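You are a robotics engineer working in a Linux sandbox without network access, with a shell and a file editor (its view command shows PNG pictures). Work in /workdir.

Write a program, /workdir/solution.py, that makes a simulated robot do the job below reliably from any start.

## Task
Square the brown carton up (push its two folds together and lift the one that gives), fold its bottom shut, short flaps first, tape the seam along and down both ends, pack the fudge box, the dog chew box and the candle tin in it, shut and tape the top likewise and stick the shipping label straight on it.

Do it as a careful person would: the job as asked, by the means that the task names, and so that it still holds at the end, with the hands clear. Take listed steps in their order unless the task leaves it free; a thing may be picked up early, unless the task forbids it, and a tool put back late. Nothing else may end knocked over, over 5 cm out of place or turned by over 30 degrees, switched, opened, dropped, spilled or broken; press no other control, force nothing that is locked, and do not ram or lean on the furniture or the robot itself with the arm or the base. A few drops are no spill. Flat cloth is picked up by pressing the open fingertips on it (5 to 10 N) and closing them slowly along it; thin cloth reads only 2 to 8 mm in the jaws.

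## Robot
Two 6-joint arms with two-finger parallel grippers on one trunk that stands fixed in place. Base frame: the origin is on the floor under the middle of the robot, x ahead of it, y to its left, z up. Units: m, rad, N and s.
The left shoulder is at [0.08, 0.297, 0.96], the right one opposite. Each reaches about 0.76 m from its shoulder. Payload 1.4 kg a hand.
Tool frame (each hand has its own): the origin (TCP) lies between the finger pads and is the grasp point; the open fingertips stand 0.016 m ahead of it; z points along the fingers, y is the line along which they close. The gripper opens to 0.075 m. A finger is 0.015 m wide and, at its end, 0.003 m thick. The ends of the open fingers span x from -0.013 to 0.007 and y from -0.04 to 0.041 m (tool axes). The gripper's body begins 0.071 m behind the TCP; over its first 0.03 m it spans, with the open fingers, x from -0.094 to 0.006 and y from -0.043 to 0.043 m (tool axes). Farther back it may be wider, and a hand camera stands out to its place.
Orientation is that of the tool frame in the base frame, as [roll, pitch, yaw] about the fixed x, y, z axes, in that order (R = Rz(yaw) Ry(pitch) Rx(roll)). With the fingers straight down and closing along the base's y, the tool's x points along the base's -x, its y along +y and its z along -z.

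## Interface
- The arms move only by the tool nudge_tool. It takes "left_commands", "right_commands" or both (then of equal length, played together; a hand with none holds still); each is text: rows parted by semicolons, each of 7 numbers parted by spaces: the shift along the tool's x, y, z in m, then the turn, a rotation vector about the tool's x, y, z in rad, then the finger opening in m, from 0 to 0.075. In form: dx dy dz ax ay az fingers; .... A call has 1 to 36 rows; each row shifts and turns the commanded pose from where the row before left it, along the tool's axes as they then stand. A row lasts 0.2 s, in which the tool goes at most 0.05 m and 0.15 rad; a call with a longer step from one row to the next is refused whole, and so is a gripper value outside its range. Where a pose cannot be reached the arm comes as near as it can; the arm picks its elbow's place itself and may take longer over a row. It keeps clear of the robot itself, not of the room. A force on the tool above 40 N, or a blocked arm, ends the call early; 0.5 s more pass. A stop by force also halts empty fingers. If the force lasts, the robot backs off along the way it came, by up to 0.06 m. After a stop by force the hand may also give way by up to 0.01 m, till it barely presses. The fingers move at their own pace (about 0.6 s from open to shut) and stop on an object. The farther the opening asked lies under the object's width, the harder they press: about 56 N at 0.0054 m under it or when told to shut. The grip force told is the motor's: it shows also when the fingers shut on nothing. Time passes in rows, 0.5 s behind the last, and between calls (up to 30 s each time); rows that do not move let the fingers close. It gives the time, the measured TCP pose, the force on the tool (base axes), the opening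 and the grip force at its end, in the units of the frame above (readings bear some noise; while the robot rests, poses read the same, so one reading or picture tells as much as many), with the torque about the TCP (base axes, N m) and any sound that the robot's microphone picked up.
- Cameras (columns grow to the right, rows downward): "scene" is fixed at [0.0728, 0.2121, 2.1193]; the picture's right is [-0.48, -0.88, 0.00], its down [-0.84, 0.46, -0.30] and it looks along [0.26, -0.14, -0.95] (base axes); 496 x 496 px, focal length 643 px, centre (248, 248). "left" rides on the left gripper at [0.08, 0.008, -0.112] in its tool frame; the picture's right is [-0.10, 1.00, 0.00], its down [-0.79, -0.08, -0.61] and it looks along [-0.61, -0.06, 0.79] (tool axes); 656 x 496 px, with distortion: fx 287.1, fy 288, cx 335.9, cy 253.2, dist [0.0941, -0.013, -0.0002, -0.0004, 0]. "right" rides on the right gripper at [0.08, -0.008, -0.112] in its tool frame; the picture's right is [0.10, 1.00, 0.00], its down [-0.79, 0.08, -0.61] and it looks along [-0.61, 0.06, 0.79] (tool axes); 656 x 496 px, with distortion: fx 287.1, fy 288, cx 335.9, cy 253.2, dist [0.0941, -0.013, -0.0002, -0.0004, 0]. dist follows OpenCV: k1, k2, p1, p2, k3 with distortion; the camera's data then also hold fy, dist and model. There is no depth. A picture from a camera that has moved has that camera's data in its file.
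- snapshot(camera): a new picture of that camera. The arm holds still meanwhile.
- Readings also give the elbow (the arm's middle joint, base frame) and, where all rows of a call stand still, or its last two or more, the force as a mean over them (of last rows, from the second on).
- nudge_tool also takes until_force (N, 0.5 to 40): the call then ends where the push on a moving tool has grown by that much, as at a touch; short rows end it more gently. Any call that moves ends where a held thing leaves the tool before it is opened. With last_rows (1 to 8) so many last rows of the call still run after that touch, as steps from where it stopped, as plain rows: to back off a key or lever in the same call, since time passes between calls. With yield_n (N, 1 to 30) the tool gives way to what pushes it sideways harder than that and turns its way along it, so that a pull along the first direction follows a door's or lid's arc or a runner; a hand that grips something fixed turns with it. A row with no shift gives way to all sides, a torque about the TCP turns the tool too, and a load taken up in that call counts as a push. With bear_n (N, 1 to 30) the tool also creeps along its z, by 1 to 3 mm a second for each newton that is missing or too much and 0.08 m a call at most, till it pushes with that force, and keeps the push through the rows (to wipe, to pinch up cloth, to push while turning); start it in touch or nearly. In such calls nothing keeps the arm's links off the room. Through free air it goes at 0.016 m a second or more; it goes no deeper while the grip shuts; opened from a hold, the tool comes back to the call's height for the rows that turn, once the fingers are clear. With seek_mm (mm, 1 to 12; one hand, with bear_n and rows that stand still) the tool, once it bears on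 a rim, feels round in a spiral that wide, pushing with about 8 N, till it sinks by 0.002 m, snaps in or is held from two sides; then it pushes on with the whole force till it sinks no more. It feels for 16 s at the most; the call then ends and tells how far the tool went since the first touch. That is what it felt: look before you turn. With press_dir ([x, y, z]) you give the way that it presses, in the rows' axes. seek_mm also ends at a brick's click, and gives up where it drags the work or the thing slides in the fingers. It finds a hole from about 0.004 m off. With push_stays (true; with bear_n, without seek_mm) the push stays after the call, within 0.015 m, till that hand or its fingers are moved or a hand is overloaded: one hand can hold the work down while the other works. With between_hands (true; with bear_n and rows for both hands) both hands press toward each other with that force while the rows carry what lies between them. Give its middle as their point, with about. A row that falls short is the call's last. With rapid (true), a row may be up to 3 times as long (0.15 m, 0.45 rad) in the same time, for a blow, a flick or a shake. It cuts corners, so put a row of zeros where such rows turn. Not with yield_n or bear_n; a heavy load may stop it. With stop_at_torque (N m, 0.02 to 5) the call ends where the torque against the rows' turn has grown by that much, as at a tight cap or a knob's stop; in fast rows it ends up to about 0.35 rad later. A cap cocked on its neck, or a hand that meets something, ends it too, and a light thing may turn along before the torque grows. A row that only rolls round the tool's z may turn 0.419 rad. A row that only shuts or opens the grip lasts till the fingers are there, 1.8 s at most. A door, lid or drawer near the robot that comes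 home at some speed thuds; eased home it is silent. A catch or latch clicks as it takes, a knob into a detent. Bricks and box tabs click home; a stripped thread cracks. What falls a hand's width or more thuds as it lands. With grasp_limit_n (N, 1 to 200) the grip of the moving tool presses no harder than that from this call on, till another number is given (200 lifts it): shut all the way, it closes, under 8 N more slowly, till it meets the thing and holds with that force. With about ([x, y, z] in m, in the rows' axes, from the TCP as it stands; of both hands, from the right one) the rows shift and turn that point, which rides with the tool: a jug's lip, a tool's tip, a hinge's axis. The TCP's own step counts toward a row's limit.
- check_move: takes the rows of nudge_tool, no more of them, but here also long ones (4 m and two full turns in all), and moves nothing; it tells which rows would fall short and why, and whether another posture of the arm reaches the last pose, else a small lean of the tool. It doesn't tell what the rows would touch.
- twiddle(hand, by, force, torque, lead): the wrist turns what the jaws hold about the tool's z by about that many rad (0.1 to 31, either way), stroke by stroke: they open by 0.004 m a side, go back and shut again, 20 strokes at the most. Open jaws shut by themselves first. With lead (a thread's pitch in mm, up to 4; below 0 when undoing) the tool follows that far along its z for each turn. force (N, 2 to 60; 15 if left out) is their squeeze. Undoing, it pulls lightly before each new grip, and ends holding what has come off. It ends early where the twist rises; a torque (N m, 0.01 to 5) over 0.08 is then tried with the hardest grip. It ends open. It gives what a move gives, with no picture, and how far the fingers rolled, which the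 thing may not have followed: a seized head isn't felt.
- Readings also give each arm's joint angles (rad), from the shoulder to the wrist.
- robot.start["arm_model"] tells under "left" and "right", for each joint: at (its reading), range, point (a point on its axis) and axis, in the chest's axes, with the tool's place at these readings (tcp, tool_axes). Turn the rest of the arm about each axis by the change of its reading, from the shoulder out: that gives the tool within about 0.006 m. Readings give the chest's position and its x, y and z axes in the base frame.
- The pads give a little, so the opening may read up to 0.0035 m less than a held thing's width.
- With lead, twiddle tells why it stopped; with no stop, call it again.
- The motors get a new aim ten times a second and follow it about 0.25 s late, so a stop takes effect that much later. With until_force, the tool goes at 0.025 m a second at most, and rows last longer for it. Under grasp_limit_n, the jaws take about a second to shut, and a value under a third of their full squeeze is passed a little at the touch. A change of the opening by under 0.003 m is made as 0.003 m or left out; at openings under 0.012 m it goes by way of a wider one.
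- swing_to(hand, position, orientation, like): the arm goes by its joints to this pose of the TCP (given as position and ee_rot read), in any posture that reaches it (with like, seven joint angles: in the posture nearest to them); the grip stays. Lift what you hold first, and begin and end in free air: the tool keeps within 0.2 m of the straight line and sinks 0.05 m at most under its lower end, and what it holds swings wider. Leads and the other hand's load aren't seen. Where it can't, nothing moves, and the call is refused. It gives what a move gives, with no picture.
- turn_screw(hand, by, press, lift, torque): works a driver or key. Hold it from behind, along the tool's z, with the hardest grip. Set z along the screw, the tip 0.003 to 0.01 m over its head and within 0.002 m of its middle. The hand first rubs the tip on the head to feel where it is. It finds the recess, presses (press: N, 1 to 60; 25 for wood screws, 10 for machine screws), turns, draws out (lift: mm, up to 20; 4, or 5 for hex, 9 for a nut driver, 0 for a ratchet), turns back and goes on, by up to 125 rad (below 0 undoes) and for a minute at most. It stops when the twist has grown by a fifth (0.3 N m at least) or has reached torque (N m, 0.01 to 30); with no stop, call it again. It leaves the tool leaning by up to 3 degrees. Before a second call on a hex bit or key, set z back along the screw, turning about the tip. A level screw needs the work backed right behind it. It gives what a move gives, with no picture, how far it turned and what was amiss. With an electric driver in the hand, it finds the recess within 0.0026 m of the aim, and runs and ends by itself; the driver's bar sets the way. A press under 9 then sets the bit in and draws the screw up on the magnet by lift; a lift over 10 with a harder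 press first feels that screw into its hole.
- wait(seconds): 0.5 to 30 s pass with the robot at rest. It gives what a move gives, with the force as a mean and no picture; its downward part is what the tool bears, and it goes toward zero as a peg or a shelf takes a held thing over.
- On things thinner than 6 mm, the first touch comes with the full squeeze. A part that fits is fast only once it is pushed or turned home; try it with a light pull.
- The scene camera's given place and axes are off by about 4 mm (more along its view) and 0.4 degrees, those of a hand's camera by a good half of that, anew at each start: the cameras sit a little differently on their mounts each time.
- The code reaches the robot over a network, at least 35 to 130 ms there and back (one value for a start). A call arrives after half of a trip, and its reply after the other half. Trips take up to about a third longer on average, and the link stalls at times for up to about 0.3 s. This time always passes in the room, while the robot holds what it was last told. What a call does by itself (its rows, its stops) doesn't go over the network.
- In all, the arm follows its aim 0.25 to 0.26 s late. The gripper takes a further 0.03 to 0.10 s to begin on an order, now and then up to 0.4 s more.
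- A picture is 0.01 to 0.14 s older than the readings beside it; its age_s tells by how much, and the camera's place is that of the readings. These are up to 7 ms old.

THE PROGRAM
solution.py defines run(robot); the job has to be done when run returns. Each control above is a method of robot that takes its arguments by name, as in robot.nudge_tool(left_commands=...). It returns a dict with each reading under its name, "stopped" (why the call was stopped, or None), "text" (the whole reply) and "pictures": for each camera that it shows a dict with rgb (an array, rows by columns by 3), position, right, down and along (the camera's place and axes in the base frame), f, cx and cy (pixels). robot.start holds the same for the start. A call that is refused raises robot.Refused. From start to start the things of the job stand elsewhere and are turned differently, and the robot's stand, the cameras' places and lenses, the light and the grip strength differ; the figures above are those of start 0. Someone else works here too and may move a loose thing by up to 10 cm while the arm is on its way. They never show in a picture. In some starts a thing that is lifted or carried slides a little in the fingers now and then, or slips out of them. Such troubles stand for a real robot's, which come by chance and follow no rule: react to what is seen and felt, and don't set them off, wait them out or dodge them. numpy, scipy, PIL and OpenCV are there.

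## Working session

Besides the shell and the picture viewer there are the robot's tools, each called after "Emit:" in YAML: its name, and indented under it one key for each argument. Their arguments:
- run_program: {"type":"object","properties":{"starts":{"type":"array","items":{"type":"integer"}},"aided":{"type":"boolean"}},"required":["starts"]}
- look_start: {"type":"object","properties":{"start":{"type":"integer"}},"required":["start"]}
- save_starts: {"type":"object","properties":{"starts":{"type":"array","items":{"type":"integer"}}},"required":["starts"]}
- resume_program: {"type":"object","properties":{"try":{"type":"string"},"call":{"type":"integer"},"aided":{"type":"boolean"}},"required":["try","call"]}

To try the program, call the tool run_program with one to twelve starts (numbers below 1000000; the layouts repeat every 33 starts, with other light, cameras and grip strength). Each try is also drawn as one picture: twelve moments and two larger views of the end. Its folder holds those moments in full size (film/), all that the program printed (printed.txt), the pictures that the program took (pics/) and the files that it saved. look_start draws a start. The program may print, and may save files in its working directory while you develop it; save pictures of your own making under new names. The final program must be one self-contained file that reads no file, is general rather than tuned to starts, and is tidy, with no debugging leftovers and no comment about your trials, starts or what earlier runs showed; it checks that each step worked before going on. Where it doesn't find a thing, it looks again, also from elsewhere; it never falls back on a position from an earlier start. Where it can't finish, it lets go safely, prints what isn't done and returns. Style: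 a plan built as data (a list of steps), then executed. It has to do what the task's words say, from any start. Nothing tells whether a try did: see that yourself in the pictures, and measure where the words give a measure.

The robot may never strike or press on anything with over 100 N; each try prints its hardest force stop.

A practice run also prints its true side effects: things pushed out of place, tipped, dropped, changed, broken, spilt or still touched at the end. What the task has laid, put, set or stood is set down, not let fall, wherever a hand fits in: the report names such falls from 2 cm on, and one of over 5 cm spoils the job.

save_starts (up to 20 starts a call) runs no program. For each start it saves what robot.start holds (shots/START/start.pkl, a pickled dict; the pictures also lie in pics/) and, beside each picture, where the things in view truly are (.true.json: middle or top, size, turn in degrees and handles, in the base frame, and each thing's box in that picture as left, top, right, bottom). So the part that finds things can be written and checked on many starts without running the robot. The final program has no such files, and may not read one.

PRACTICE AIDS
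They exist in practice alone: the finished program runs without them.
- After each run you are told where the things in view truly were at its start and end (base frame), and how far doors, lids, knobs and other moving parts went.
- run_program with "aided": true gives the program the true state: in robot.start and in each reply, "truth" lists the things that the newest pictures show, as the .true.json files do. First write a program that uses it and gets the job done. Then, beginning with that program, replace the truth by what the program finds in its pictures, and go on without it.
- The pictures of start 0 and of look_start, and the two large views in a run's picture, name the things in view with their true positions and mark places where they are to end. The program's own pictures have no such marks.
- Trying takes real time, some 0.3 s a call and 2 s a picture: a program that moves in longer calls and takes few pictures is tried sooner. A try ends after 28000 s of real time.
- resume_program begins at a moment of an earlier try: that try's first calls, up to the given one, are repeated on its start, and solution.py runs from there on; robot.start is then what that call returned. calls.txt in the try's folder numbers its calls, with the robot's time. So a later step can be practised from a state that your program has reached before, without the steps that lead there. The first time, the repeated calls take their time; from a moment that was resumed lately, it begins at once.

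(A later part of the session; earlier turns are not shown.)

Emit:
run_program:
  starts: [228,230,231,232,233,235,236,237,238,239,240,241]

```text
start 228: the program ran to its end; ended at 960 s after 479 calls; force stops 0; side effects: none; picture: runs/117_start228/film.png
truly, at the start (base frame, m): brown carton middle [0.43, 0.081, 0.75], turned -89.0 degrees; fudge box middle [0.309, 0.324, 0.766], turned -85.0 degrees; brown carton inside top [0.385, 0.08, 0.836], turned -89.0 degrees; dog chew box middle [0.433, 0.26, 0.768], turned 90.0 degrees; candle tin middle [0.328, -0.271, 0.768], turned -89.0 degrees; shipping label middle [0.544, 0.349, 0.823], turned -89.0 degrees; brown carton back bottom flap middle [0.34, -0.091, 0.76], turned to 0.0 degrees (shut 90.0, open 0.0); brown carton front bottom flap middle [0.336, 0.079, 0.75], turned to 0.0 degrees (shut 90.0, open 0.0); brown carton left bottom flap middle [0.339, 0.114, 0.757], turned to 0.0 degrees (shut 90.0, open 0.0); brown carton back wall middle [0.434, -0.089, 0.76], turned to 178.0 degrees (shut 90.0, open 0.0); grey packing board middle [0.457, -0.003, 0.744], turned -89.0 degrees; brown carton left wall middle [0.429, 0.116, 0.757], turned to 2.0 degrees (shut 90.0, open 0.0); brown carton back top flap middle [0.527, -0.086, 0.76], turned to 0.0 degrees (shut 90.0, open 0.0); brown carton front top flap middle [0.524, 0.083, 0.75], turned to 0.0 degrees (shut 90.0, open 0.0); brown carton left top flap middle [0.519, 0.118, 0.757], turned to 0.0 degrees (shut 90.0, open 0.0)
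truly, at the end (base frame, m): brown carton middle [0.486, -0.032, 0.8], turned -37.0 degrees; shipping label middle [0.46, -0.075, 0.853], turned -127.0 degrees; red tape gun middle [0.459, -0.383, 0.777], turned 12.0 degrees; brown carton back top flap middle [0.41, -0.138, 0.851], turned to 90.1 degrees (shut 90.0, open 0.0); brown carton back wall middle [0.384, -0.172, 0.8], turned to 90.8 degrees (shut 90.0, open 0.0); label feeder middle [0.571, 0.35, 0.785], turned -89.0 degrees; brown carton right top flap middle [0.498, -0.15, 0.847], turned to 89.9 degrees (shut 90.0, open 0.0)
truly, parts that move: brown carton back bottom flap turns from 90 (shut) to 0 (open) degrees: 0 at the start, -7.3 to 90.3 on the way, 90 at the end; brown carton front bottom flap turns from 90 (shut) to 0 (open) degrees: 0 at the start, -0.4 to 90.3 on the way, 90 at the end; brown carton left bottom flap turns from 90 (shut) to 0 (open) degrees: 0 at the start, 0 to 111.6 on the way, 89.7 at the end; brown carton back wall turns from 90 (shut) to 0 (open) degrees: 178 at the start, 46 to 178 on the way, 90.8 at the end; brown carton left wall turns from 90 (shut) to 0 (open) degrees: 2 at the start, 2 to 134 on the way, 89.2 at the end; brown carton back top flap turns from 90 (shut) to 0 (open) degrees: 0 at the start, -0.7 to 90.3 on the way, 90.1 at the end; brown carton front top flap turns from 90 (shut) to 0 (open) degrees: 0 at the start, -6.3 to 90.3 on the way, 90.2 at the end; brown carton left top flap turns from 90 (shut) to 0 (open) degrees: 0 at the start, 0 to 110.4 on the way, 89.9 at the end
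The carton is packed, taped and labelled.

start 230: the program ran to its end; ended at 813 s after 397 calls; force stops 0; side effects: none; picture: runs/117_start230/film.png
truly, at the start (base frame, m): brown carton middle [0.521, 0.044, 0.75], turned -90.0 degrees; fudge box middle [0.392, 0.317, 0.766], turned -87.0 degrees; brown carton inside top [0.476, 0.044, 0.836], turned -90.0 degrees; dog chew box middle [0.535, 0.284, 0.768], turned -64.0 degrees; candle tin middle [0.412, -0.306, 0.768], turned -90.0 degrees; shipping label middle [0.64, 0.309, 0.823], turned -90.0 degrees; brown carton back bottom flap middle [0.428, -0.126, 0.76], turned to 0.0 degrees (shut 90.0, open 0.0); brown carton right bottom flap middle [0.432, -0.161, 0.753], turned to -0.0 degrees (shut 90.0, open 0.0); brown carton front bottom flap middle [0.427, 0.044, 0.75], turned to 0.0 degrees (shut 90.0, open 0.0); brown carton left bottom flap middle [0.431, 0.079, 0.757], turned to 0.0 degrees (shut 90.0, open 0.0); brown carton back wall middle [0.522, -0.126, 0.76], turned to 178.0 degrees (shut 90.0, open 0.0); grey packing board middle [0.546, -0.041, 0.744], turned -90.0 degrees; brown carton left wall middle [0.521, 0.079, 0.757], turned to 2.0 degrees (shut 90.0, open 0.0); brown carton back top flap middle [0.615, -0.126, 0.76], turned to 0.0 degrees (shut 90.0, open 0.0)
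truly, at the end (base frame, m): brown carton middle [0.508, -0.039, 0.8], turned -38.0 degrees; shipping label middle [0.481, -0.08, 0.853], turned -128.0 degrees; brown carton back wall middle [0.403, -0.177, 0.8], turned to 90.6 degrees (shut 90.0, open 0.0); brown carton back top flap middle [0.429, -0.143, 0.851], turned to 90.2 degrees (shut 90.0, open 0.0); red tape gun middle [0.536, -0.421, 0.777], turned 10.0 degrees; brown carton right top flap middle [0.517, -0.156, 0.847], turned to 89.9 degrees (shut 90.0, open 0.0)
truly, parts that move: brown carton back bottom flap turns from 90 (shut) to 0 (open) degrees: 0 at the start, -7.5 to 90.3 on the way, 90 at the end; brown carton right bottom flap turns from 90 (shut) to 0 (open) degrees: -0 at the start, -0 to 113.8 on the way, 89.7 at the end; brown carton front bottom flap turns from 90 (shut) to 0 (open) degrees: 0 at the start, 0 to 90.3 on the way, 90 at the end; brown carton left bottom flap turns from 90 (shut) to 0 (open) degrees: 0 at the start, 0 to 113.4 on the way, 89.7 at the end; brown carton back wall turns from 90 (shut) to 0 (open) degrees: 178 at the start, 47.7 to 178 on the way, 90.6 at the end; brown carton left wall turns from 90 (shut) to 0 (open) degrees: 2 at the start, 2 to 132.3 on the way, 89.4 at the end; brown carton back top flap turns from 90 (shut) to 0 (open) degrees: 0 at the start, -1.6 to 90.3 on the way, 90.2 at the end; brown carton left top flap turns from 90 (shut) to 0 (open) degrees: 0 at the start, 0 to 111 on the way, 89.9 at the end
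The carton is packed, taped and labelled.

start 231: the program ran to its end; ended at 845 s after 419 calls; force stops 0; side effects: none; picture: runs/117_start231/film.png
truly, at the start (base frame, m): brown carton middle [0.474, 0.021, 0.75], turned -89.0 degrees; fudge box middle [0.33, 0.222, 0.766], turned 82.0 degrees; brown carton inside top [0.429, 0.021, 0.836], turned -89.0 degrees; dog chew box middle [0.449, 0.203, 0.768], turned -130.0 degrees; candle tin middle [0.331, -0.306, 0.768], turned 73.0 degrees; shipping label middle [0.591, 0.287, 0.823], turned -89.0 degrees; brown carton back bottom flap middle [0.382, -0.15, 0.76], turned to 0.0 degrees (shut 90.0, open 0.0); brown carton back wall middle [0.476, -0.149, 0.76], turned to 178.0 degrees (shut 90.0, open 0.0); brown carton front bottom flap middle [0.38, 0.02, 0.75], turned to 0.0 degrees (shut 90.0, open 0.0); brown carton left bottom flap middle [0.384, 0.055, 0.757], turned to 0.0 degrees (shut 90.0, open 0.0); grey packing board middle [0.5, -0.064, 0.744], turned -89.0 degrees; brown carton left wall middle [0.474, 0.056, 0.757], turned to 2.0 degrees (shut 90.0, open 0.0); brown carton back top flap middle [0.57, -0.148, 0.76], turned to 0.0 degrees (shut 90.0, open 0.0); brown carton front top flap middle [0.568, 0.022, 0.75], turned to 0.0 degrees (shut 90.0, open 0.0); brown carton left top flap middle [0.564, 0.057, 0.757], turned to 0.0 degrees (shut 90.0, open 0.0); label feeder middle [0.617, 0.287, 0.785], turned -89.0 degrees
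truly, at the end (base frame, m): brown carton middle [0.495, -0.041, 0.8], turned -37.0 degrees; shipping label middle [0.467, -0.083, 0.853], turned -128.0 degrees; red tape gun middle [0.493, -0.44, 0.777], turned 12.0 degrees; brown carton back top flap middle [0.417, -0.146, 0.851], turned to 90.1 degrees (shut 90.0, open 0.0); brown carton back wall middle [0.39, -0.18, 0.8], turned to 90.5 degrees (shut 90.0, open 0.0); brown carton right top flap middle [0.505, -0.159, 0.847], turned to 89.9 degrees (shut 90.0, open 0.0)
truly, parts that move: brown carton back bottom flap turns from 90 (shut) to 0 (open) degrees: 0 at the start, -6.7 to 90.3 on the way, 90 at the end; brown carton back wall turns from 90 (shut) to 0 (open) degrees: 178 at the start, 48.1 to 178 on the way, 90.5 at the end; brown carton front bottom flap turns from 90 (shut) to 0 (open) degrees: 0 at the start, -0.4 to 90.3 on the way, 90 at the end; brown carton left bottom flap turns from 90 (shut) to 0 (open) degrees: 0 at the start, 0 to 111.1 on the way, 89.7 at the end; brown carton left wall turns from 90 (shut) to 0 (open) degrees: 2 at the start, 2 to 131.9 on the way, 89.4 at the end; brown carton back top flap turns from 90 (shut) to 0 (open) degrees: 0 at the start, -0.9 to 90.3 on the way, 90.1 at the end; brown carton front top flap turns from 90 (shut) to 0 (open) degrees: 0 at the start, -1.6 to 90.3 on the way, 90.2 at the end; brown carton left top flap turns from 90 (shut) to 0 (open) degrees: 0 at the start, 0 to 110.3 on the way, 89.9 at the end
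The carton is packed, taped and labelled.

start 232: the program ran to its end; ended at 838 s after 420 calls; force stops 0; side effects: none; picture: runs/117_start232/film.png
truly, at the start (base frame, m): brown carton middle [0.479, 0.146, 0.75], turned -94.0 degrees; fudge box middle [0.36, 0.34, 0.766], turned -86.0 degrees; brown carton inside top [0.435, 0.149, 0.836], turned -94.0 degrees; dog chew box middle [0.469, 0.383, 0.768], turned 104.0 degrees; candle tin middle [0.335, -0.227, 0.768], turned -177.0 degrees; shipping label middle [0.595, 0.36, 0.823], turned -90.0 degrees; brown carton back bottom flap middle [0.375, -0.017, 0.76], turned to 0.0 degrees (shut 90.0, open 0.0); brown carton left bottom flap middle [0.392, 0.187, 0.757], turned to 0.0 degrees (shut 90.0, open 0.0); brown carton front bottom flap middle [0.386, 0.152, 0.75], turned to 0.0 degrees (shut 90.0, open 0.0); brown carton back wall middle [0.468, -0.023, 0.76], turned to 178.0 degrees (shut 90.0, open 0.0); brown carton left wall middle [0.481, 0.181, 0.757], turned to 2.0 degrees (shut 90.0, open 0.0); grey packing board middle [0.5, 0.01, 0.744], turned -90.0 degrees; brown carton back top flap middle [0.562, -0.029, 0.76], turned to 0.0 degrees (shut 90.0, open 0.0); brown carton left top flap middle [0.571, 0.175, 0.757], turned to 0.0 degrees (shut 90.0, open 0.0); label feeder middle [0.621, 0.36, 0.785], turned -90.0 degrees; brown carton front top flap middle [0.573, 0.14, 0.75], turned to 0.0 degrees (shut 90.0, open 0.0)
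truly, at the end (base frame, m): brown carton middle [0.491, -0.04, 0.8], turned -37.0 degrees; shipping label middle [0.463, -0.082, 0.853], turned -128.0 degrees; red tape gun middle [0.492, -0.372, 0.777], turned 10.0 degrees; brown carton back top flap middle [0.414, -0.145, 0.851], turned to 90.2 degrees (shut 90.0, open 0.0); brown carton back wall middle [0.388, -0.179, 0.8], turned to 90.7 degrees (shut 90.0, open 0.0); brown carton right top flap middle [0.502, -0.157, 0.847], turned to 89.9 degrees (shut 90.0, open 0.0)
truly, parts that move: brown carton back bottom flap turns from 90 (shut) to 0 (open) degrees: 0 at the start, -7.6 to 90.3 on the way, 90 at the end; brown carton left bottom flap turns from 90 (shut) to 0 (open) degrees: 0 at the start, 0 to 113.5 on the way, 89.7 at the end; brown carton front bottom flap turns from 90 (shut) to 0 (open) degrees: 0 at the start, -1.2 to 90.3 on the way, 90 at the end; brown carton back wall turns from 90 (shut) to 0 (open) degrees: 178 at the start, 48.1 to 178 on the way, 90.7 at the end; brown carton left wall turns from 90 (shut) to 0 (open) degrees: 2 at the start, 2 to 131.9 on the way, 89.3 at the end; brown carton back top flap turns from 90 (shut) to 0 (open) degrees: 0 at the start, -0.8 to 90.3 on the way, 90.2 at the end; brown carton left top flap turns from 90 (shut) to 0 (open) degrees: 0 at the start, 0 to 110.9 on the way, 89.9 at the end; brown carton front top flap turns from 90 (shut) to 0 (open) degrees: 0 at the start, -3.9 to 90.3 on the way, 90.2 at the end
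The carton is packed, taped and labelled.

start 233: the program ran to its end; ended at 917 s after 462 calls; force stops 0; side effects: none; picture: runs/117_start233/film.png
truly, at the start (base frame, m): brown carton middle [0.529, 0.056, 0.75], turned -87.0 degrees; fudge box middle [0.315, 0.282, 0.766], turned 65.0 degrees; brown carton inside top [0.484, 0.054, 0.836], turned -87.0 degrees; dog chew box middle [0.447, 0.334, 0.768], turned -2.0 degrees; candle tin middle [0.39, -0.287, 0.768], turned 3.0 degrees; shipping label middle [0.545, 0.31, 0.823], turned -90.0 degrees; brown carton back bottom flap middle [0.443, -0.118, 0.76], turned to 0.0 degrees (shut 90.0, open 0.0); grey packing board middle [0.45, -0.04, 0.744], turned -90.0 degrees; brown carton front bottom flap middle [0.435, 0.052, 0.75], turned to -0.0 degrees (shut 90.0, open 0.0); brown carton back wall middle [0.537, -0.114, 0.76], turned to 178.0 degrees (shut 90.0, open 0.0); brown carton left bottom flap middle [0.437, 0.087, 0.757], turned to 0.0 degrees (shut 90.0, open 0.0); brown carton left wall middle [0.527, 0.091, 0.757], turned to 2.0 degrees (shut 90.0, open 0.0); brown carton back top flap middle [0.63, -0.109, 0.76], turned to 0.0 degrees (shut 90.0, open 0.0); red tape gun middle [0.439, -0.416, 0.777], turned 10.0 degrees; brown carton front top flap middle [0.622, 0.06, 0.75], turned to 0.0 degrees (shut 90.0, open 0.0); brown carton left top flap middle [0.617, 0.095, 0.757], turned to 0.0 degrees (shut 90.0, open 0.0)
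truly, at the end (base frame, m): brown carton middle [0.487, -0.034, 0.8], turned -38.0 degrees; shipping label middle [0.463, -0.075, 0.853], turned -127.0 degrees; red tape gun middle [0.439, -0.42, 0.777], turned 10.0 degrees; brown carton back wall middle [0.383, -0.173, 0.8], turned to 90.9 degrees (shut 90.0, open 0.0); brown carton back top flap middle [0.409, -0.139, 0.851], turned to 90.2 degrees (shut 90.0, open 0.0); brown carton right top flap middle [0.497, -0.152, 0.847], turned to 89.9 degrees (shut 90.0, open 0.0); label feeder middle [0.572, 0.31, 0.785], turned -90.0 degrees; brown carton left top flap middle [0.373, -0.055, 0.847], turned to 89.9 degrees (shut 90.0, open 0.0); brown carton right wall middle [0.531, -0.178, 0.8], turned to 89.1 degrees (shut 90.0, open 0.0)
truly, parts that move: brown carton back bottom flap turns from 90 (shut) to 0 (open) degrees: 0 at the start, -7.3 to 90.3 on the way, 90 at the end; brown carton front bottom flap turns from 90 (shut) to 0 (open) degrees: -0 at the start, -0.6 to 90.3 on the way, 90 at the end; brown carton back wall turns from 90 (shut) to 0 (open) degrees: 178 at the start, 45.9 to 178 on the way, 90.9 at the end; brown carton left bottom flap turns from 90 (shut) to 0 (open) degrees: 0 at the start, 0 to 112.6 on the way, 89.7 at the end; brown carton left wall turns from 90 (shut) to 0 (open) degrees: 2 at the start, 2 to 134.1 on the way, 89.1 at the end; brown carton back top flap turns from 90 (shut) to 0 (open) degrees: 0 at the start, -1.1 to 90.3 on the way, 90.2 at the end; brown carton front top flap turns from 90 (shut) to 0 (open) degrees: 0 at the start, -3.8 to 90.3 on the way, 90.2 at the end; brown carton left top flap turns from 90 (shut) to 0 (open) degrees: 0 at the start, -1.6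 to 113.2 on the way, 89.9 at the end
The carton is packed, taped and labelled.

start 235: the program ran to its end; ended at 822 s after 426 calls; force stops 0; side effects: none; picture: runs/117_start235/film.png
truly, at the start (base frame, m): brown carton middle [0.426, 0.051, 0.75], turned -89.0 degrees; fudge box middle [0.325, 0.339, 0.766], turned -99.0 degrees; brown carton inside top [0.381, 0.051, 0.836], turned -89.0 degrees; dog chew box middle [0.422, 0.28, 0.768], turned 111.0 degrees; candle tin middle [0.32, -0.3, 0.768], turned -89.0 degrees; shipping label middle [0.542, 0.318, 0.823], turned -89.0 degrees; brown carton front bottom flap middle [0.332, 0.05, 0.75], turned to 0.0 degrees (shut 90.0, open 0.0); brown carton back bottom flap middle [0.334, -0.12, 0.76], turned to 0.0 degrees (shut 90.0, open 0.0); brown carton left bottom flap middle [0.335, 0.085, 0.757], turned to 0.0 degrees (shut 90.0, open 0.0); brown carton left wall middle [0.425, 0.086, 0.757], turned to 2.0 degrees (shut 90.0, open 0.0); brown carton back wall middle [0.428, -0.119, 0.76], turned to 178.0 degrees (shut 90.0, open 0.0); grey packing board middle [0.452, -0.033, 0.744], turned -89.0 degrees; brown carton left top flap middle [0.515, 0.088, 0.757], turned to 0.0 degrees (shut 90.0, open 0.0); label feeder middle [0.568, 0.318, 0.785], turned -89.0 degrees; brown carton front top flap middle [0.519, 0.052, 0.75], turned to 0.0 degrees (shut 90.0, open 0.0); brown carton back top flap middle [0.522, -0.117, 0.76], turned to 0.0 degrees (shut 90.0, open 0.0)
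truly, at the end (base frame, m): brown carton middle [0.474, -0.035, 0.8], turned -38.0 degrees; shipping label middle [0.449, -0.073, 0.853], turned -128.0 degrees; red tape gun middle [0.445, -0.413, 0.777], turned 11.0 degrees; brown carton back top flap middle [0.399, -0.141, 0.851], turned to 90.1 degrees (shut 90.0, open 0.0); brown carton back wall middle [0.372, -0.175, 0.8], turned to 92.2 degrees (shut 90.0, open 0.0); brown carton right top flap middle [0.484, -0.155, 0.847], turned to 89.9 degrees (shut 90.0, open 0.0); label feeder middle [0.569, 0.318, 0.785], turned -89.0 degrees; brown carton right wall middle [0.519, -0.18, 0.8], turned to 87.8 degrees (shut 90.0, open 0.0)
truly, parts that move: brown carton front bottom flap turns from 90 (shut) to 0 (open) degrees: 0 at the start, -0.4 to 90.3 on the way, 90 at the end; brown carton back bottom flap turns from 90 (shut) to 0 (open) degrees: 0 at the start, -8.2 to 90.3 on the way, 90 at the end; brown carton left bottom flap turns from 90 (shut) to 0 (open) degrees: 0 at the start, 0 to 111.1 on the way, 89.7 at the end; brown carton left wall turns from 90 (shut) to 0 (open) degrees: 2 at the start, 2 to 132 on the way, 87.8 at the end; brown carton back wall turns from 90 (shut) to 0 (open) degrees: 178 at the start, 48 to 178 on the way, 92.2 at the end; brown carton left top flap turns from 90 (shut) to 0 (open) degrees: 0 at the start, 0 to 110.6 on the way, 89.9 at the end; brown carton front top flap turns from 90 (shut) to 0 (open) degrees: 0 at the start, -3.5 to 90.3 on the way, 90.2 at the end; brown carton back top flap turns from 90 (shut) to 0 (open) degrees: 0 at the start, -1.4 to 90.3 on the way, 90.1 at the end
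The carton is packed, taped and labelled.

start 236: the program ran to its end; ended at 790 s after 405 calls; force stops 0; side effects: none; picture: runs/117_start236/film.png
truly, at the start (base frame, m): brown carton middle [0.377, 0.056, 0.75], turned -89.0 degrees; fudge box middle [0.257, 0.299, 0.766], turned -85.0 degrees; brown carton inside top [0.333, 0.055, 0.836], turned -89.0 degrees; dog chew box middle [0.371, 0.252, 0.768], turned 134.0 degrees; candle tin middle [0.274, -0.296, 0.768], turned -89.0 degrees; shipping label middle [0.492, 0.323, 0.823], turned -89.0 degrees; red tape gun middle [0.4, -0.404, 0.777], turned 11.0 degrees; label feeder middle [0.518, 0.324, 0.785], turned -89.0 degrees; brown carton left bottom flap middle [0.287, 0.09, 0.757], turned to 0.0 degrees (shut 90.0, open 0.0); brown carton left wall middle [0.376, 0.091, 0.757], turned to 2.0 degrees (shut 90.0, open 0.0); brown carton front bottom flap middle [0.283, 0.054, 0.75], turned to 0.0 degrees (shut 90.0, open 0.0); brown carton right bottom flap middle [0.291, -0.15, 0.753], turned to -0.0 degrees (shut 90.0, open 0.0); brown carton left top flap middle [0.466, 0.093, 0.757], turned to 0.0 degrees (shut 90.0, open 0.0); brown carton right wall middle [0.381, -0.149, 0.753], turned to 2.0 degrees (shut 90.0, open 0.0); brown carton back bottom flap middle [0.286, -0.115, 0.76], turned to 0.0 degrees (shut 90.0, open 0.0); brown carton back wall middle [0.38, -0.114, 0.76], turned to 178.0 degrees (shut 90.0, open 0.0)
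truly, at the end (base frame, m): brown carton middle [0.474, -0.041, 0.8], turned -38.0 degrees; shipping label middle [0.447, -0.082, 0.853], turned -127.0 degrees; red tape gun middle [0.403, -0.405, 0.777], turned 12.0 degrees; brown carton back top flap middle [0.395, -0.145, 0.851], turned to 90.1 degrees (shut 90.0, open 0.0); brown carton back wall middle [0.368, -0.179, 0.8], turned to 90.7 degrees (shut 90.0, open 0.0); label feeder middle [0.521, 0.324, 0.785], turned -89.0 degrees; brown carton right top flap middle [0.483, -0.159, 0.847], turned to 89.9 degrees (shut 90.0, open 0.0); brown carton right wall middle [0.517, -0.185, 0.8], turned to 89.3 degrees (shut 90.0, open 0.0); brown carton left top flap middle [0.359, -0.061, 0.847], turned to 89.9 degrees (shut 90.0, open 0.0)
truly, parts that move: brown carton left bottom flap turns from 90 (shut) to 0 (open) degrees: 0 at the start, 0 to 110.7 on the way, 89.7 at the end; brown carton left wall turns from 90 (shut) to 0 (open) degrees: 2 at the start, 2 to 132.6 on the way, 89.3 at the end; brown carton front bottom flap turns from 90 (shut) to 0 (open) degrees: 0 at the start, -0.2 to 90.3 on the way, 90 at the end; brown carton right bottom flap turns from 90 (shut) to 0 (open) degrees: -0 at the start, -0 to 115.5 on the way, 89.7 at the end; brown carton left top flap turns from 90 (shut) to 0 (open) degrees: 0 at the start, 0 to 108.6 on the way, 89.9 at the end; brown carton right wall turns from 90 (shut) to 0 (open) degrees: 2 at the start, 2 to 132.6 on the way, 89.3 at the end; brown carton back bottom flap turns from 90 (shut) to 0 (open) degrees: 0 at the start, -7.4 to 90.3 on the way, 90 at the end; brown carton back wall turns from 90 (shut) to 0 (open) degrees: 178 at the start, 47.4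 to 178 on the way, 90.7 at the end
The carton is packed, taped and labelled.

start 237: the program ran to its end; ended at 797 s after 411 calls; force stops 0; side effects: none; picture: runs/117_start237/film.png
truly, at the start (base frame, m): brown carton middle [0.469, -0.045, 0.75], turned -90.0 degrees; fudge box middle [0.333, 0.142, 0.766], turned 103.0 degrees; brown carton inside top [0.424, -0.045, 0.836], turned -90.0 degrees; dog chew box middle [0.471, 0.183, 0.768], turned -15.0 degrees; candle tin middle [0.356, -0.394, 0.768], turned -90.0 degrees; shipping label middle [0.59, 0.219, 0.823], turned -90.0 degrees; brown carton back bottom flap middle [0.374, -0.214, 0.76], turned to 0.0 degrees (shut 90.0, open 0.0); brown carton back wall middle [0.468, -0.215, 0.76], turned to 178.0 degrees (shut 90.0, open 0.0); brown carton front bottom flap middle [0.375, -0.044, 0.75], turned to 0.0 degrees (shut 90.0, open 0.0); grey packing board middle [0.493, -0.13, 0.744], turned -90.0 degrees; brown carton left bottom flap middle [0.379, -0.009, 0.757], turned to 0.0 degrees (shut 90.0, open 0.0); brown carton back top flap middle [0.561, -0.215, 0.76], turned to 0.0 degrees (shut 90.0, open 0.0); brown carton left wall middle [0.469, -0.01, 0.757], turned to 2.0 degrees (shut 90.0, open 0.0); brown carton front top flap middle [0.562, -0.045, 0.75], turned to 0.0 degrees (shut 90.0, open 0.0); brown carton left top flap middle [0.559, -0.01, 0.757], turned to 0.0 degrees (shut 90.0, open 0.0); red tape gun middle [0.48, -0.506, 0.777], turned 10.0 degrees
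truly, at the end (base frame, m): brown carton middle [0.488, -0.034, 0.8], turned -37.0 degrees; shipping label middle [0.461, -0.076, 0.853], turned -127.0 degrees; red tape gun middle [0.482, -0.507, 0.777], turned 10.0 degrees; brown carton back top flap middle [0.411, -0.139, 0.851], turned to 90.2 degrees (shut 90.0, open 0.0); brown carton back wall middle [0.385, -0.173, 0.8], turned to 90.6 degrees (shut 90.0, open 0.0); brown carton right top flap middle [0.499, -0.151, 0.847], turned to 89.9 degrees (shut 90.0, open 0.0)
truly, parts that move: brown carton back bottom flap turns from 90 (shut) to 0 (open) degrees: 0 at the start, -7 to 90.3 on the way, 90 at the end; brown carton back wall turns from 90 (shut) to 0 (open) degrees: 178 at the start, 49 to 178 on the way, 90.6 at the end; brown carton front bottom flap turns from 90 (shut) to 0 (open) degrees: 0 at the start, -2.1 to 90.3 on the way, 90 at the end; brown carton left bottom flap turns from 90 (shut) to 0 (open) degrees: 0 at the start, 0 to 113 on the way, 89.7 at the end; brown carton back top flap turns from 90 (shut) to 0 (open) degrees: 0 at the start, -0.8 to 90.3 on the way, 90.2 at the end; brown carton left wall turns from 90 (shut) to 0 (open) degrees: 2 at the start, 2 to 131 on the way, 89.4 at the end; brown carton front top flap turns from 90 (shut) to 0 (open) degrees: 0 at the start, -1.5 to 90.3 on the way, 90.2 at the end; brown carton left top flap turns from 90 (shut) to 0 (open) degrees: 0 at the start, 0 to 111.1 on the way, 89.9 at the end
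The carton is packed, taped and labelled.

start 238: the program ran to its end; ended at 864 s after 432 calls; force stops 0; side effects: none; picture: runs/117_start238/film.png
truly, at the start (base frame, m): brown carton middle [0.525, 0.045, 0.75], turned -90.0 degrees; fudge box middle [0.41, 0.29, 0.766], turned -86.0 degrees; brown carton inside top [0.48, 0.045, 0.836], turned -90.0 degrees; dog chew box middle [0.496, 0.324, 0.768], turned 79.0 degrees; candle tin middle [0.395, -0.283, 0.768], turned 96.0 degrees; shipping label middle [0.645, 0.31, 0.823], turned -90.0 degrees; red tape gun middle [0.539, -0.416, 0.777], turned 10.0 degrees; brown carton right bottom flap middle [0.435, -0.16, 0.753], turned to -0.0 degrees (shut 90.0, open 0.0); brown carton back bottom flap middle [0.431, -0.125, 0.76], turned to 0.0 degrees (shut 90.0, open 0.0); brown carton back wall middle [0.525, -0.125, 0.76], turned to 178.0 degrees (shut 90.0, open 0.0)
truly, at the end (base frame, m): brown carton middle [0.515, -0.042, 0.8], turned -39.0 degrees; shipping label middle [0.488, -0.081, 0.853], turned -129.0 degrees; brown carton back wall middle [0.407, -0.178, 0.8], turned to 90.4 degrees (shut 90.0, open 0.0); brown carton back top flap middle [0.434, -0.144, 0.851], turned to 90.2 degrees (shut 90.0, open 0.0); red tape gun middle [0.541, -0.422, 0.777], turned 10.0 degrees; brown carton right top flap middle [0.522, -0.16, 0.847], turned to 89.9 degrees (shut 90.0, open 0.0)
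truly, parts that move: brown carton right bottom flap turns from 90 (shut) to 0 (open) degrees: -0 at the start, -0 to 114.2 on the way, 89.7 at the end; brown carton back bottom flap turns from 90 (shut) to 0 (open) degrees: 0 at the start, -6.9 to 90.3 on the way, 90 at the end; brown carton back wall turns from 90 (shut) to 0 (open) degrees: 178 at the start, 48.5 to 178 on the way, 90.4 at the end; brown carton left bottom flap turns from 90 (shut) to 0 (open) degrees: 0 at the start, 0 to 113.5 on the way, 89.7 at the end; brown carton front bottom flap turns from 90 (shut) to 0 (open) degrees: 0 at the start, -2.1 to 90.3 on the way, 90 at the end; brown carton left wall turns from 90 (shut) to 0 (open) degrees: 2 at the start, 2 to 131.5 on the way, 89.6 at the end; brown carton left top flap turns from 90 (shut) to 0 (open) degrees: 0 at the start, -1.3 to 111.3 on the way, 89.9 at the end; brown carton front top flap turns from 90 (shut) to 0 (open) degrees: 0 at the start, -3.7 to 90.3 on the way, 90.2 at the end
The carton is packed, taped and labelled.

start 239: the program ran to its end; ended at 812 s after 405 calls; force stops 0; side effects: none; picture: runs/117_start239/film.png
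truly, at the start (base frame, m): brown carton middle [0.396, -0.039, 0.75], turned -78.0 degrees; fudge box middle [0.289, 0.183, 0.766], turned -113.0 degrees; brown carton inside top [0.353, -0.048, 0.836], turned -78.0 degrees; dog chew box middle [0.428, 0.235, 0.768], turned 55.0 degrees; candle tin middle [0.312, -0.407, 0.768], turned -90.0 degrees; shipping label middle [0.541, 0.208, 0.823], turned -90.0 degrees; brown carton front bottom flap middle [0.304, -0.059, 0.75], turned to 0.0 degrees (shut 90.0, open 0.0); brown carton left bottom flap middle [0.301, -0.023, 0.757], turned to 0.0 degrees (shut 90.0, open 0.0); brown carton back bottom flap middle [0.34, -0.225, 0.76], turned to 0.0 degrees (shut 90.0, open 0.0); brown carton left wall middle [0.389, -0.005, 0.757], turned to 2.0 degrees (shut 90.0, open 0.0); brown carton left top flap middle [0.477, 0.014, 0.757], turned to 0.0 degrees (shut 90.0, open 0.0); brown carton back wall middle [0.432, -0.205, 0.76], turned to 178.0 degrees (shut 90.0, open 0.0); grey packing board middle [0.447, -0.142, 0.744], turned -90.0 degrees; label feeder middle [0.567, 0.208, 0.785], turned -90.0 degrees; brown carton front top flap middle [0.488, -0.02, 0.75], turned to 0.0 degrees (shut 90.0, open 0.0); brown carton back top flap middle [0.523, -0.186, 0.76], turned to 0.0 degrees (shut 90.0, open 0.0)
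truly, at the end (base frame, m): brown carton middle [0.487, -0.038, 0.8], turned -38.0 degrees; shipping label middle [0.459, -0.083, 0.853], turned -128.0 degrees; red tape gun middle [0.443, -0.519, 0.777], turned 11.0 degrees; brown carton back top flap middle [0.409, -0.143, 0.851], turned to 90.2 degrees (shut 90.0, open 0.0); brown carton back wall middle [0.383, -0.177, 0.8], turned to 91.0 degrees (shut 90.0, open 0.0); brown carton right top flap middle [0.497, -0.156, 0.847], turned to 89.9 degrees (shut 90.0, open 0.0)
truly, parts that move: brown carton front bottom flap turns from 90 (shut) to 0 (open) degrees: 0 at the start, -2.2 to 90.3 on the way, 90 at the end; brown carton left bottom flap turns from 90 (shut) to 0 (open) degrees: 0 at the start, 0 to 111.5 on the way, 89.7 at the end; brown carton back bottom flap turns from 90 (shut) to 0 (open) degrees: 0 at the start, -7.3 to 90.3 on the way, 90 at the end; brown carton left wall turns from 90 (shut) to 0 (open) degrees: 2 at the start, 2 to 131.4 on the way, 89 at the end; brown carton left top flap turns from 90 (shut) to 0 (open) degrees: 0 at the start, 0 to 109.9 on the way, 89.9 at the end; brown carton back wall turns from 90 (shut) to 0 (open) degrees: 178 at the start, 48.6 to 178 on the way, 91 at the end; brown carton front top flap turns from 90 (shut) to 0 (open) degrees: 0 at the start, -0.9 to 90.3 on the way, 90.2 at the end; brown carton back top flap turns from 90 (shut) to 0 (open) degrees: 0 at the start, -1.5 to 90.3 on the way, 90.2 at the end
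The carton is packed, taped and labelled.

start 240: the program ran to its end; ended at 870 s after 445 calls; force stops 0; side effects: none; picture: runs/117_start240/film.png
truly, at the start (base frame, m): brown carton middle [0.473, 0.115, 0.75], turned -89.0 degrees; fudge box middle [0.345, 0.295, 0.766], turned 89.0 degrees; brown carton inside top [0.428, 0.114, 0.836], turned -89.0 degrees; dog chew box middle [0.443, 0.304, 0.768], turned -97.0 degrees; candle tin middle [0.369, -0.237, 0.768], turned -89.0 degrees; shipping label middle [0.589, 0.382, 0.823], turned -89.0 degrees; brown carton back bottom flap middle [0.382, -0.056, 0.76], turned to 0.0 degrees (shut 90.0, open 0.0); brown carton left bottom flap middle [0.383, 0.149, 0.757], turned to 0.0 degrees (shut 90.0, open 0.0); brown carton front bottom flap middle [0.379, 0.113, 0.75], turned to 0.0 degrees (shut 90.0, open 0.0); brown carton back wall middle [0.476, -0.055, 0.76], turned to 178.0 degrees (shut 90.0, open 0.0); brown carton left wall middle [0.473, 0.15, 0.757], turned to 2.0 degrees (shut 90.0, open 0.0); grey packing board middle [0.499, 0.03, 0.744], turned -89.0 degrees; brown carton back top flap middle [0.57, -0.054, 0.76], turned to 0.0 degrees (shut 90.0, open 0.0); brown carton left top flap middle [0.562, 0.151, 0.757], turned to 0.0 degrees (shut 90.0, open 0.0); label feeder middle [0.615, 0.382, 0.785], turned -89.0 degrees; brown carton front top flap middle [0.567, 0.116, 0.75], turned to 0.0 degrees (shut 90.0, open 0.0)
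truly, at the end (base frame, m): brown carton middle [0.484, -0.038, 0.8], turned -38.0 degrees; shipping label middle [0.458, -0.076, 0.853], turned -129.0 degrees; brown carton back wall middle [0.378, -0.176, 0.8], turned to 91.1 degrees (shut 90.0, open 0.0); red tape gun middle [0.496, -0.351, 0.777], turned 11.0 degrees; brown carton back top flap middle [0.405, -0.142, 0.851], turned to 90.2 degrees (shut 90.0, open 0.0); brown carton right top flap middle [0.492, -0.157, 0.847], turned to 89.9 degrees (shut 90.0, open 0.0); label feeder middle [0.615, 0.382, 0.785], turned -89.0 degrees
truly, parts that move: brown carton back bottom flap turns from 90 (shut) to 0 (open) degrees: 0 at the start, -8.1 to 90.3 on the way, 90 at the end; brown carton left bottom flap turns from 90 (shut) to 0 (open) degrees: 0 at the start, 0 to 112.3 on the way, 89.7 at the end; brown carton front bottom flap turns from 90 (shut) to 0 (open) degrees: 0 at the start, -0.2 to 90.3 on the way, 90 at the end; brown carton back wall turns from 90 (shut) to 0 (open) degrees: 178 at the start, 45 to 178 on the way, 91.1 at the end; brown carton left wall turns from 90 (shut) to 0 (open) degrees: 2 at the start, 2 to 135 on the way, 88.9 at the end; brown carton back top flap turns from 90 (shut) to 0 (open) degrees: 0 at the start, -1.1 to 90.3 on the way, 90.2 at the end; brown carton left top flap turns from 90 (shut) to 0 (open) degrees: 0 at the start, 0 to 112 on the way, 89.9 at the end; brown carton front top flap turns from 90 (shut) to 0 (open) degrees: 0 at the start, -3.8 to 90.3 on the way, 90.2 at the end
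The carton is packed, taped and labelled.

start 241: the program ran to its end; ended at 820 s after 407 calls; force stops 0; side effects: none; picture: runs/117_start241/film.png
truly, at the start (base frame, m): brown carton middle [0.525, 0.045, 0.75], turned -90.0 degrees; fudge box middle [0.41, 0.29, 0.766], turned -86.0 degrees; brown carton inside top [0.48, 0.045, 0.836], turned -90.0 degrees; dog chew box middle [0.523, 0.312, 0.768], turned 0.0 degrees; candle tin middle [0.415, -0.305, 0.768], turned -90.0 degrees; shipping label middle [0.645, 0.31, 0.823], turned -90.0 degrees; brown carton back bottom flap middle [0.431, -0.125, 0.76], turned to 0.0 degrees (shut 90.0, open 0.0); brown carton right bottom flap middle [0.435, -0.16, 0.753], turned to -0.0 degrees (shut 90.0, open 0.0); brown carton left bottom flap middle [0.435, 0.08, 0.757], turned to 0.0 degrees (shut 90.0, open 0.0); brown carton front bottom flap middle [0.431, 0.045, 0.75], turned to 0.0 degrees (shut 90.0, open 0.0); brown carton back wall middle [0.525, -0.125, 0.76], turned to 178.0 degrees (shut 90.0, open 0.0); brown carton left wall middle [0.525, 0.08, 0.757], turned to 2.0 degrees (shut 90.0, open 0.0); grey packing board middle [0.55, -0.04, 0.744], turned -90.0 degrees; brown carton left top flap middle [0.615, 0.08, 0.757], turned to 0.0 degrees (shut 90.0, open 0.0); label feeder middle [0.671, 0.31, 0.785], turned -90.0 degrees; brown carton back top flap middle [0.619, -0.125, 0.76], turned to 0.0 degrees (shut 90.0, open 0.0)
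truly, at the end (base frame, m): brown carton middle [0.515, -0.038, 0.8], turned -37.0 degrees; shipping label middle [0.486, -0.077, 0.853], turned -127.0 degrees; brown carton back wall middle [0.41, -0.176, 0.8], turned to 90.3 degrees (shut 90.0, open 0.0); brown carton back top flap middle [0.437, -0.142, 0.851], turned to 90.2 degrees (shut 90.0, open 0.0); red tape gun middle [0.541, -0.416, 0.777], turned 10.0 degrees; brown carton right top flap middle [0.525, -0.155, 0.847], turned to 89.9 degrees (shut 90.0, open 0.0)
truly, parts that move: brown carton back bottom flap turns from 90 (shut) to 0 (open) degrees: 0 at the start, -7.1 to 90.3 on the way, 90 at the end; brown carton right bottom flap turns from 90 (shut) to 0 (open) degrees: -0 at the start, -0 to 115.9 on the way, 89.7 at the end; brown carton left bottom flap turns from 90 (shut) to 0 (open) degrees: 0 at the start, 0 to 115.1 on the way, 89.7 at the end; brown carton front bottom flap turns from 90 (shut) to 0 (open) degrees: 0 at the start, -1.2 to 90.3 on the way, 90 at the end; brown carton back wall turns from 90 (shut) to 0 (open) degrees: 178 at the start, 47.8 to 178 on the way, 90.3 at the end; brown carton left wall turns from 90 (shut) to 0 (open) degrees: 2 at the start, 2 to 132.2 on the way, 89.7 at the end; brown carton left top flap turns from 90 (shut) to 0 (open) degrees: 0 at the start, 0 to 112.2 on the way, 89.9 at the end; brown carton back top flap turns from 90 (shut) to 0 (open) degrees: 0 at the start, -1.5 to 90.3 on the way, 90.2 at the end
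The carton is packed, taped and labelled.
```

```bash
cd /workdir; cat dev/sheet.py; python3 dev/sheet.py 117 228,230,231,232,233,235,236,237,238,239,240,241; for d in runs/117_*; do echo $d waits $(grep -c wait $d/calls.txt) calls $(wc -l < $d/calls.txt); done
```

```text
import sys,glob,json,cv2,numpy as np,os
def crop(f,P,half,size=190):
    j=json.load(open(f[:-4]+'.json')); im=cv2.imread(f); d=np.array(P)-j['position']
    z=d@j['along']; u=j['cx']+j['f']*(d@j['right'])/z; v=j['cy']+j['f']*(d@j['down'])/z; r=j['f']*half/z
    s=size/(2*r); M=np.array([[s,0,size/2-s*u],[0,s,size/2-s*v]]); out=cv2.warpAffine(im,M,(size,size),flags=cv2.INTER_CUBIC)
    cv2.putText(out,os.path.basename(f)[:5],(2,12),0,.4,(255,255,0),1); return out
def whole(f): return cv2.resize(cv2.imread(f)[:300,178:478],(190,190),interpolation=cv2.INTER_AREA)
def row(run):
    F=sorted(glob.glob('runs/%s/pics/*.png'%run)); c=[os.path.basename(f).split('_')[1][0] for f in F]; s=''.join(c)
    trip=[i for i in range(len(F)-2) if s[i:i+3]=='lrs']
    take=[i for i in range(20,len(F)-1) if s[i:i+2]=='rs' and s[i-1]!='l']
    checks=sorted({min(t for t in trip if t>i) for i in take})
    # packing: the longest run of single pictures with left ones between two triples, after the first take
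    gaps=[(s[a+3:b].count('l'),b) for a,b in zip(trip,trip[1:]) if a>take[0] and b<take[-1]]
    end=max(gaps)[1]; bottom=max(t for t in checks if t<end); top=checks[-1]
    P=[.49,-.04,.81]; ims=[crop(F[i],P,.2) for i in (bottom,bottom+1)]+[whole(F[max(i for i in range(end) if c[i]=='l')]),whole(F[end-1])]+[crop(F[i],P,.2) for i in (top,top+1,trip[-1],trip[-1]+1)]
    cv2.putText(ims[0],run[-3:],(2,184),0,.8,(0,255,0),2); print(run,'takes',len(take),'checks',len(checks),'pics',len(F)); return np.hstack(ims)
B=sys.argv[1]; S=sys.argv[2].split(',')
for k in range(0,len(S),6): cv2.imwrite('v/s%d.png'%(k//6),np.vstack([row('%s_start%s'%(B,s)) for s in S[k:k+6]]))
117_start228 takes 3 checks 3 pics 121
117_start230 takes 2 checks 2 pics 101
117_start231 takes 2 checks 2 pics 105
117_start232 takes 2 checks 2 pics 108
117_start233 takes 2 checks 2 pics 114
117_start235 takes 2 checks 2 pics 107
117_start236 takes 2 checks 2 pics 102
117_start237 takes 2 checks 2 pics 105
117_start238 takes 2 checks 2 pics 110
117_start239 takes 2 checks 2 pics 104
117_start240 takes 2 checks 2 pics 114
117_start241 takes 2 checks 2 pics 104
runs/117_start228 waits 2 calls 479
runs/117_start230 waits 1 calls 397
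runs/117_start231 waits 2 calls 419
runs/117_start232 waits 1 calls 420
runs/117_start233 waits 3 calls 462
runs/117_start235 waits 2 calls 426
runs/117_start236 waits 1 calls 405
runs/117_start237 waits 1 calls 411
runs/117_start238 waits 2 calls 432
runs/117_start239 waits 1 calls 405
runs/117_start240 waits 2 calls 445
runs/117_start241 waits 1 calls 407
```

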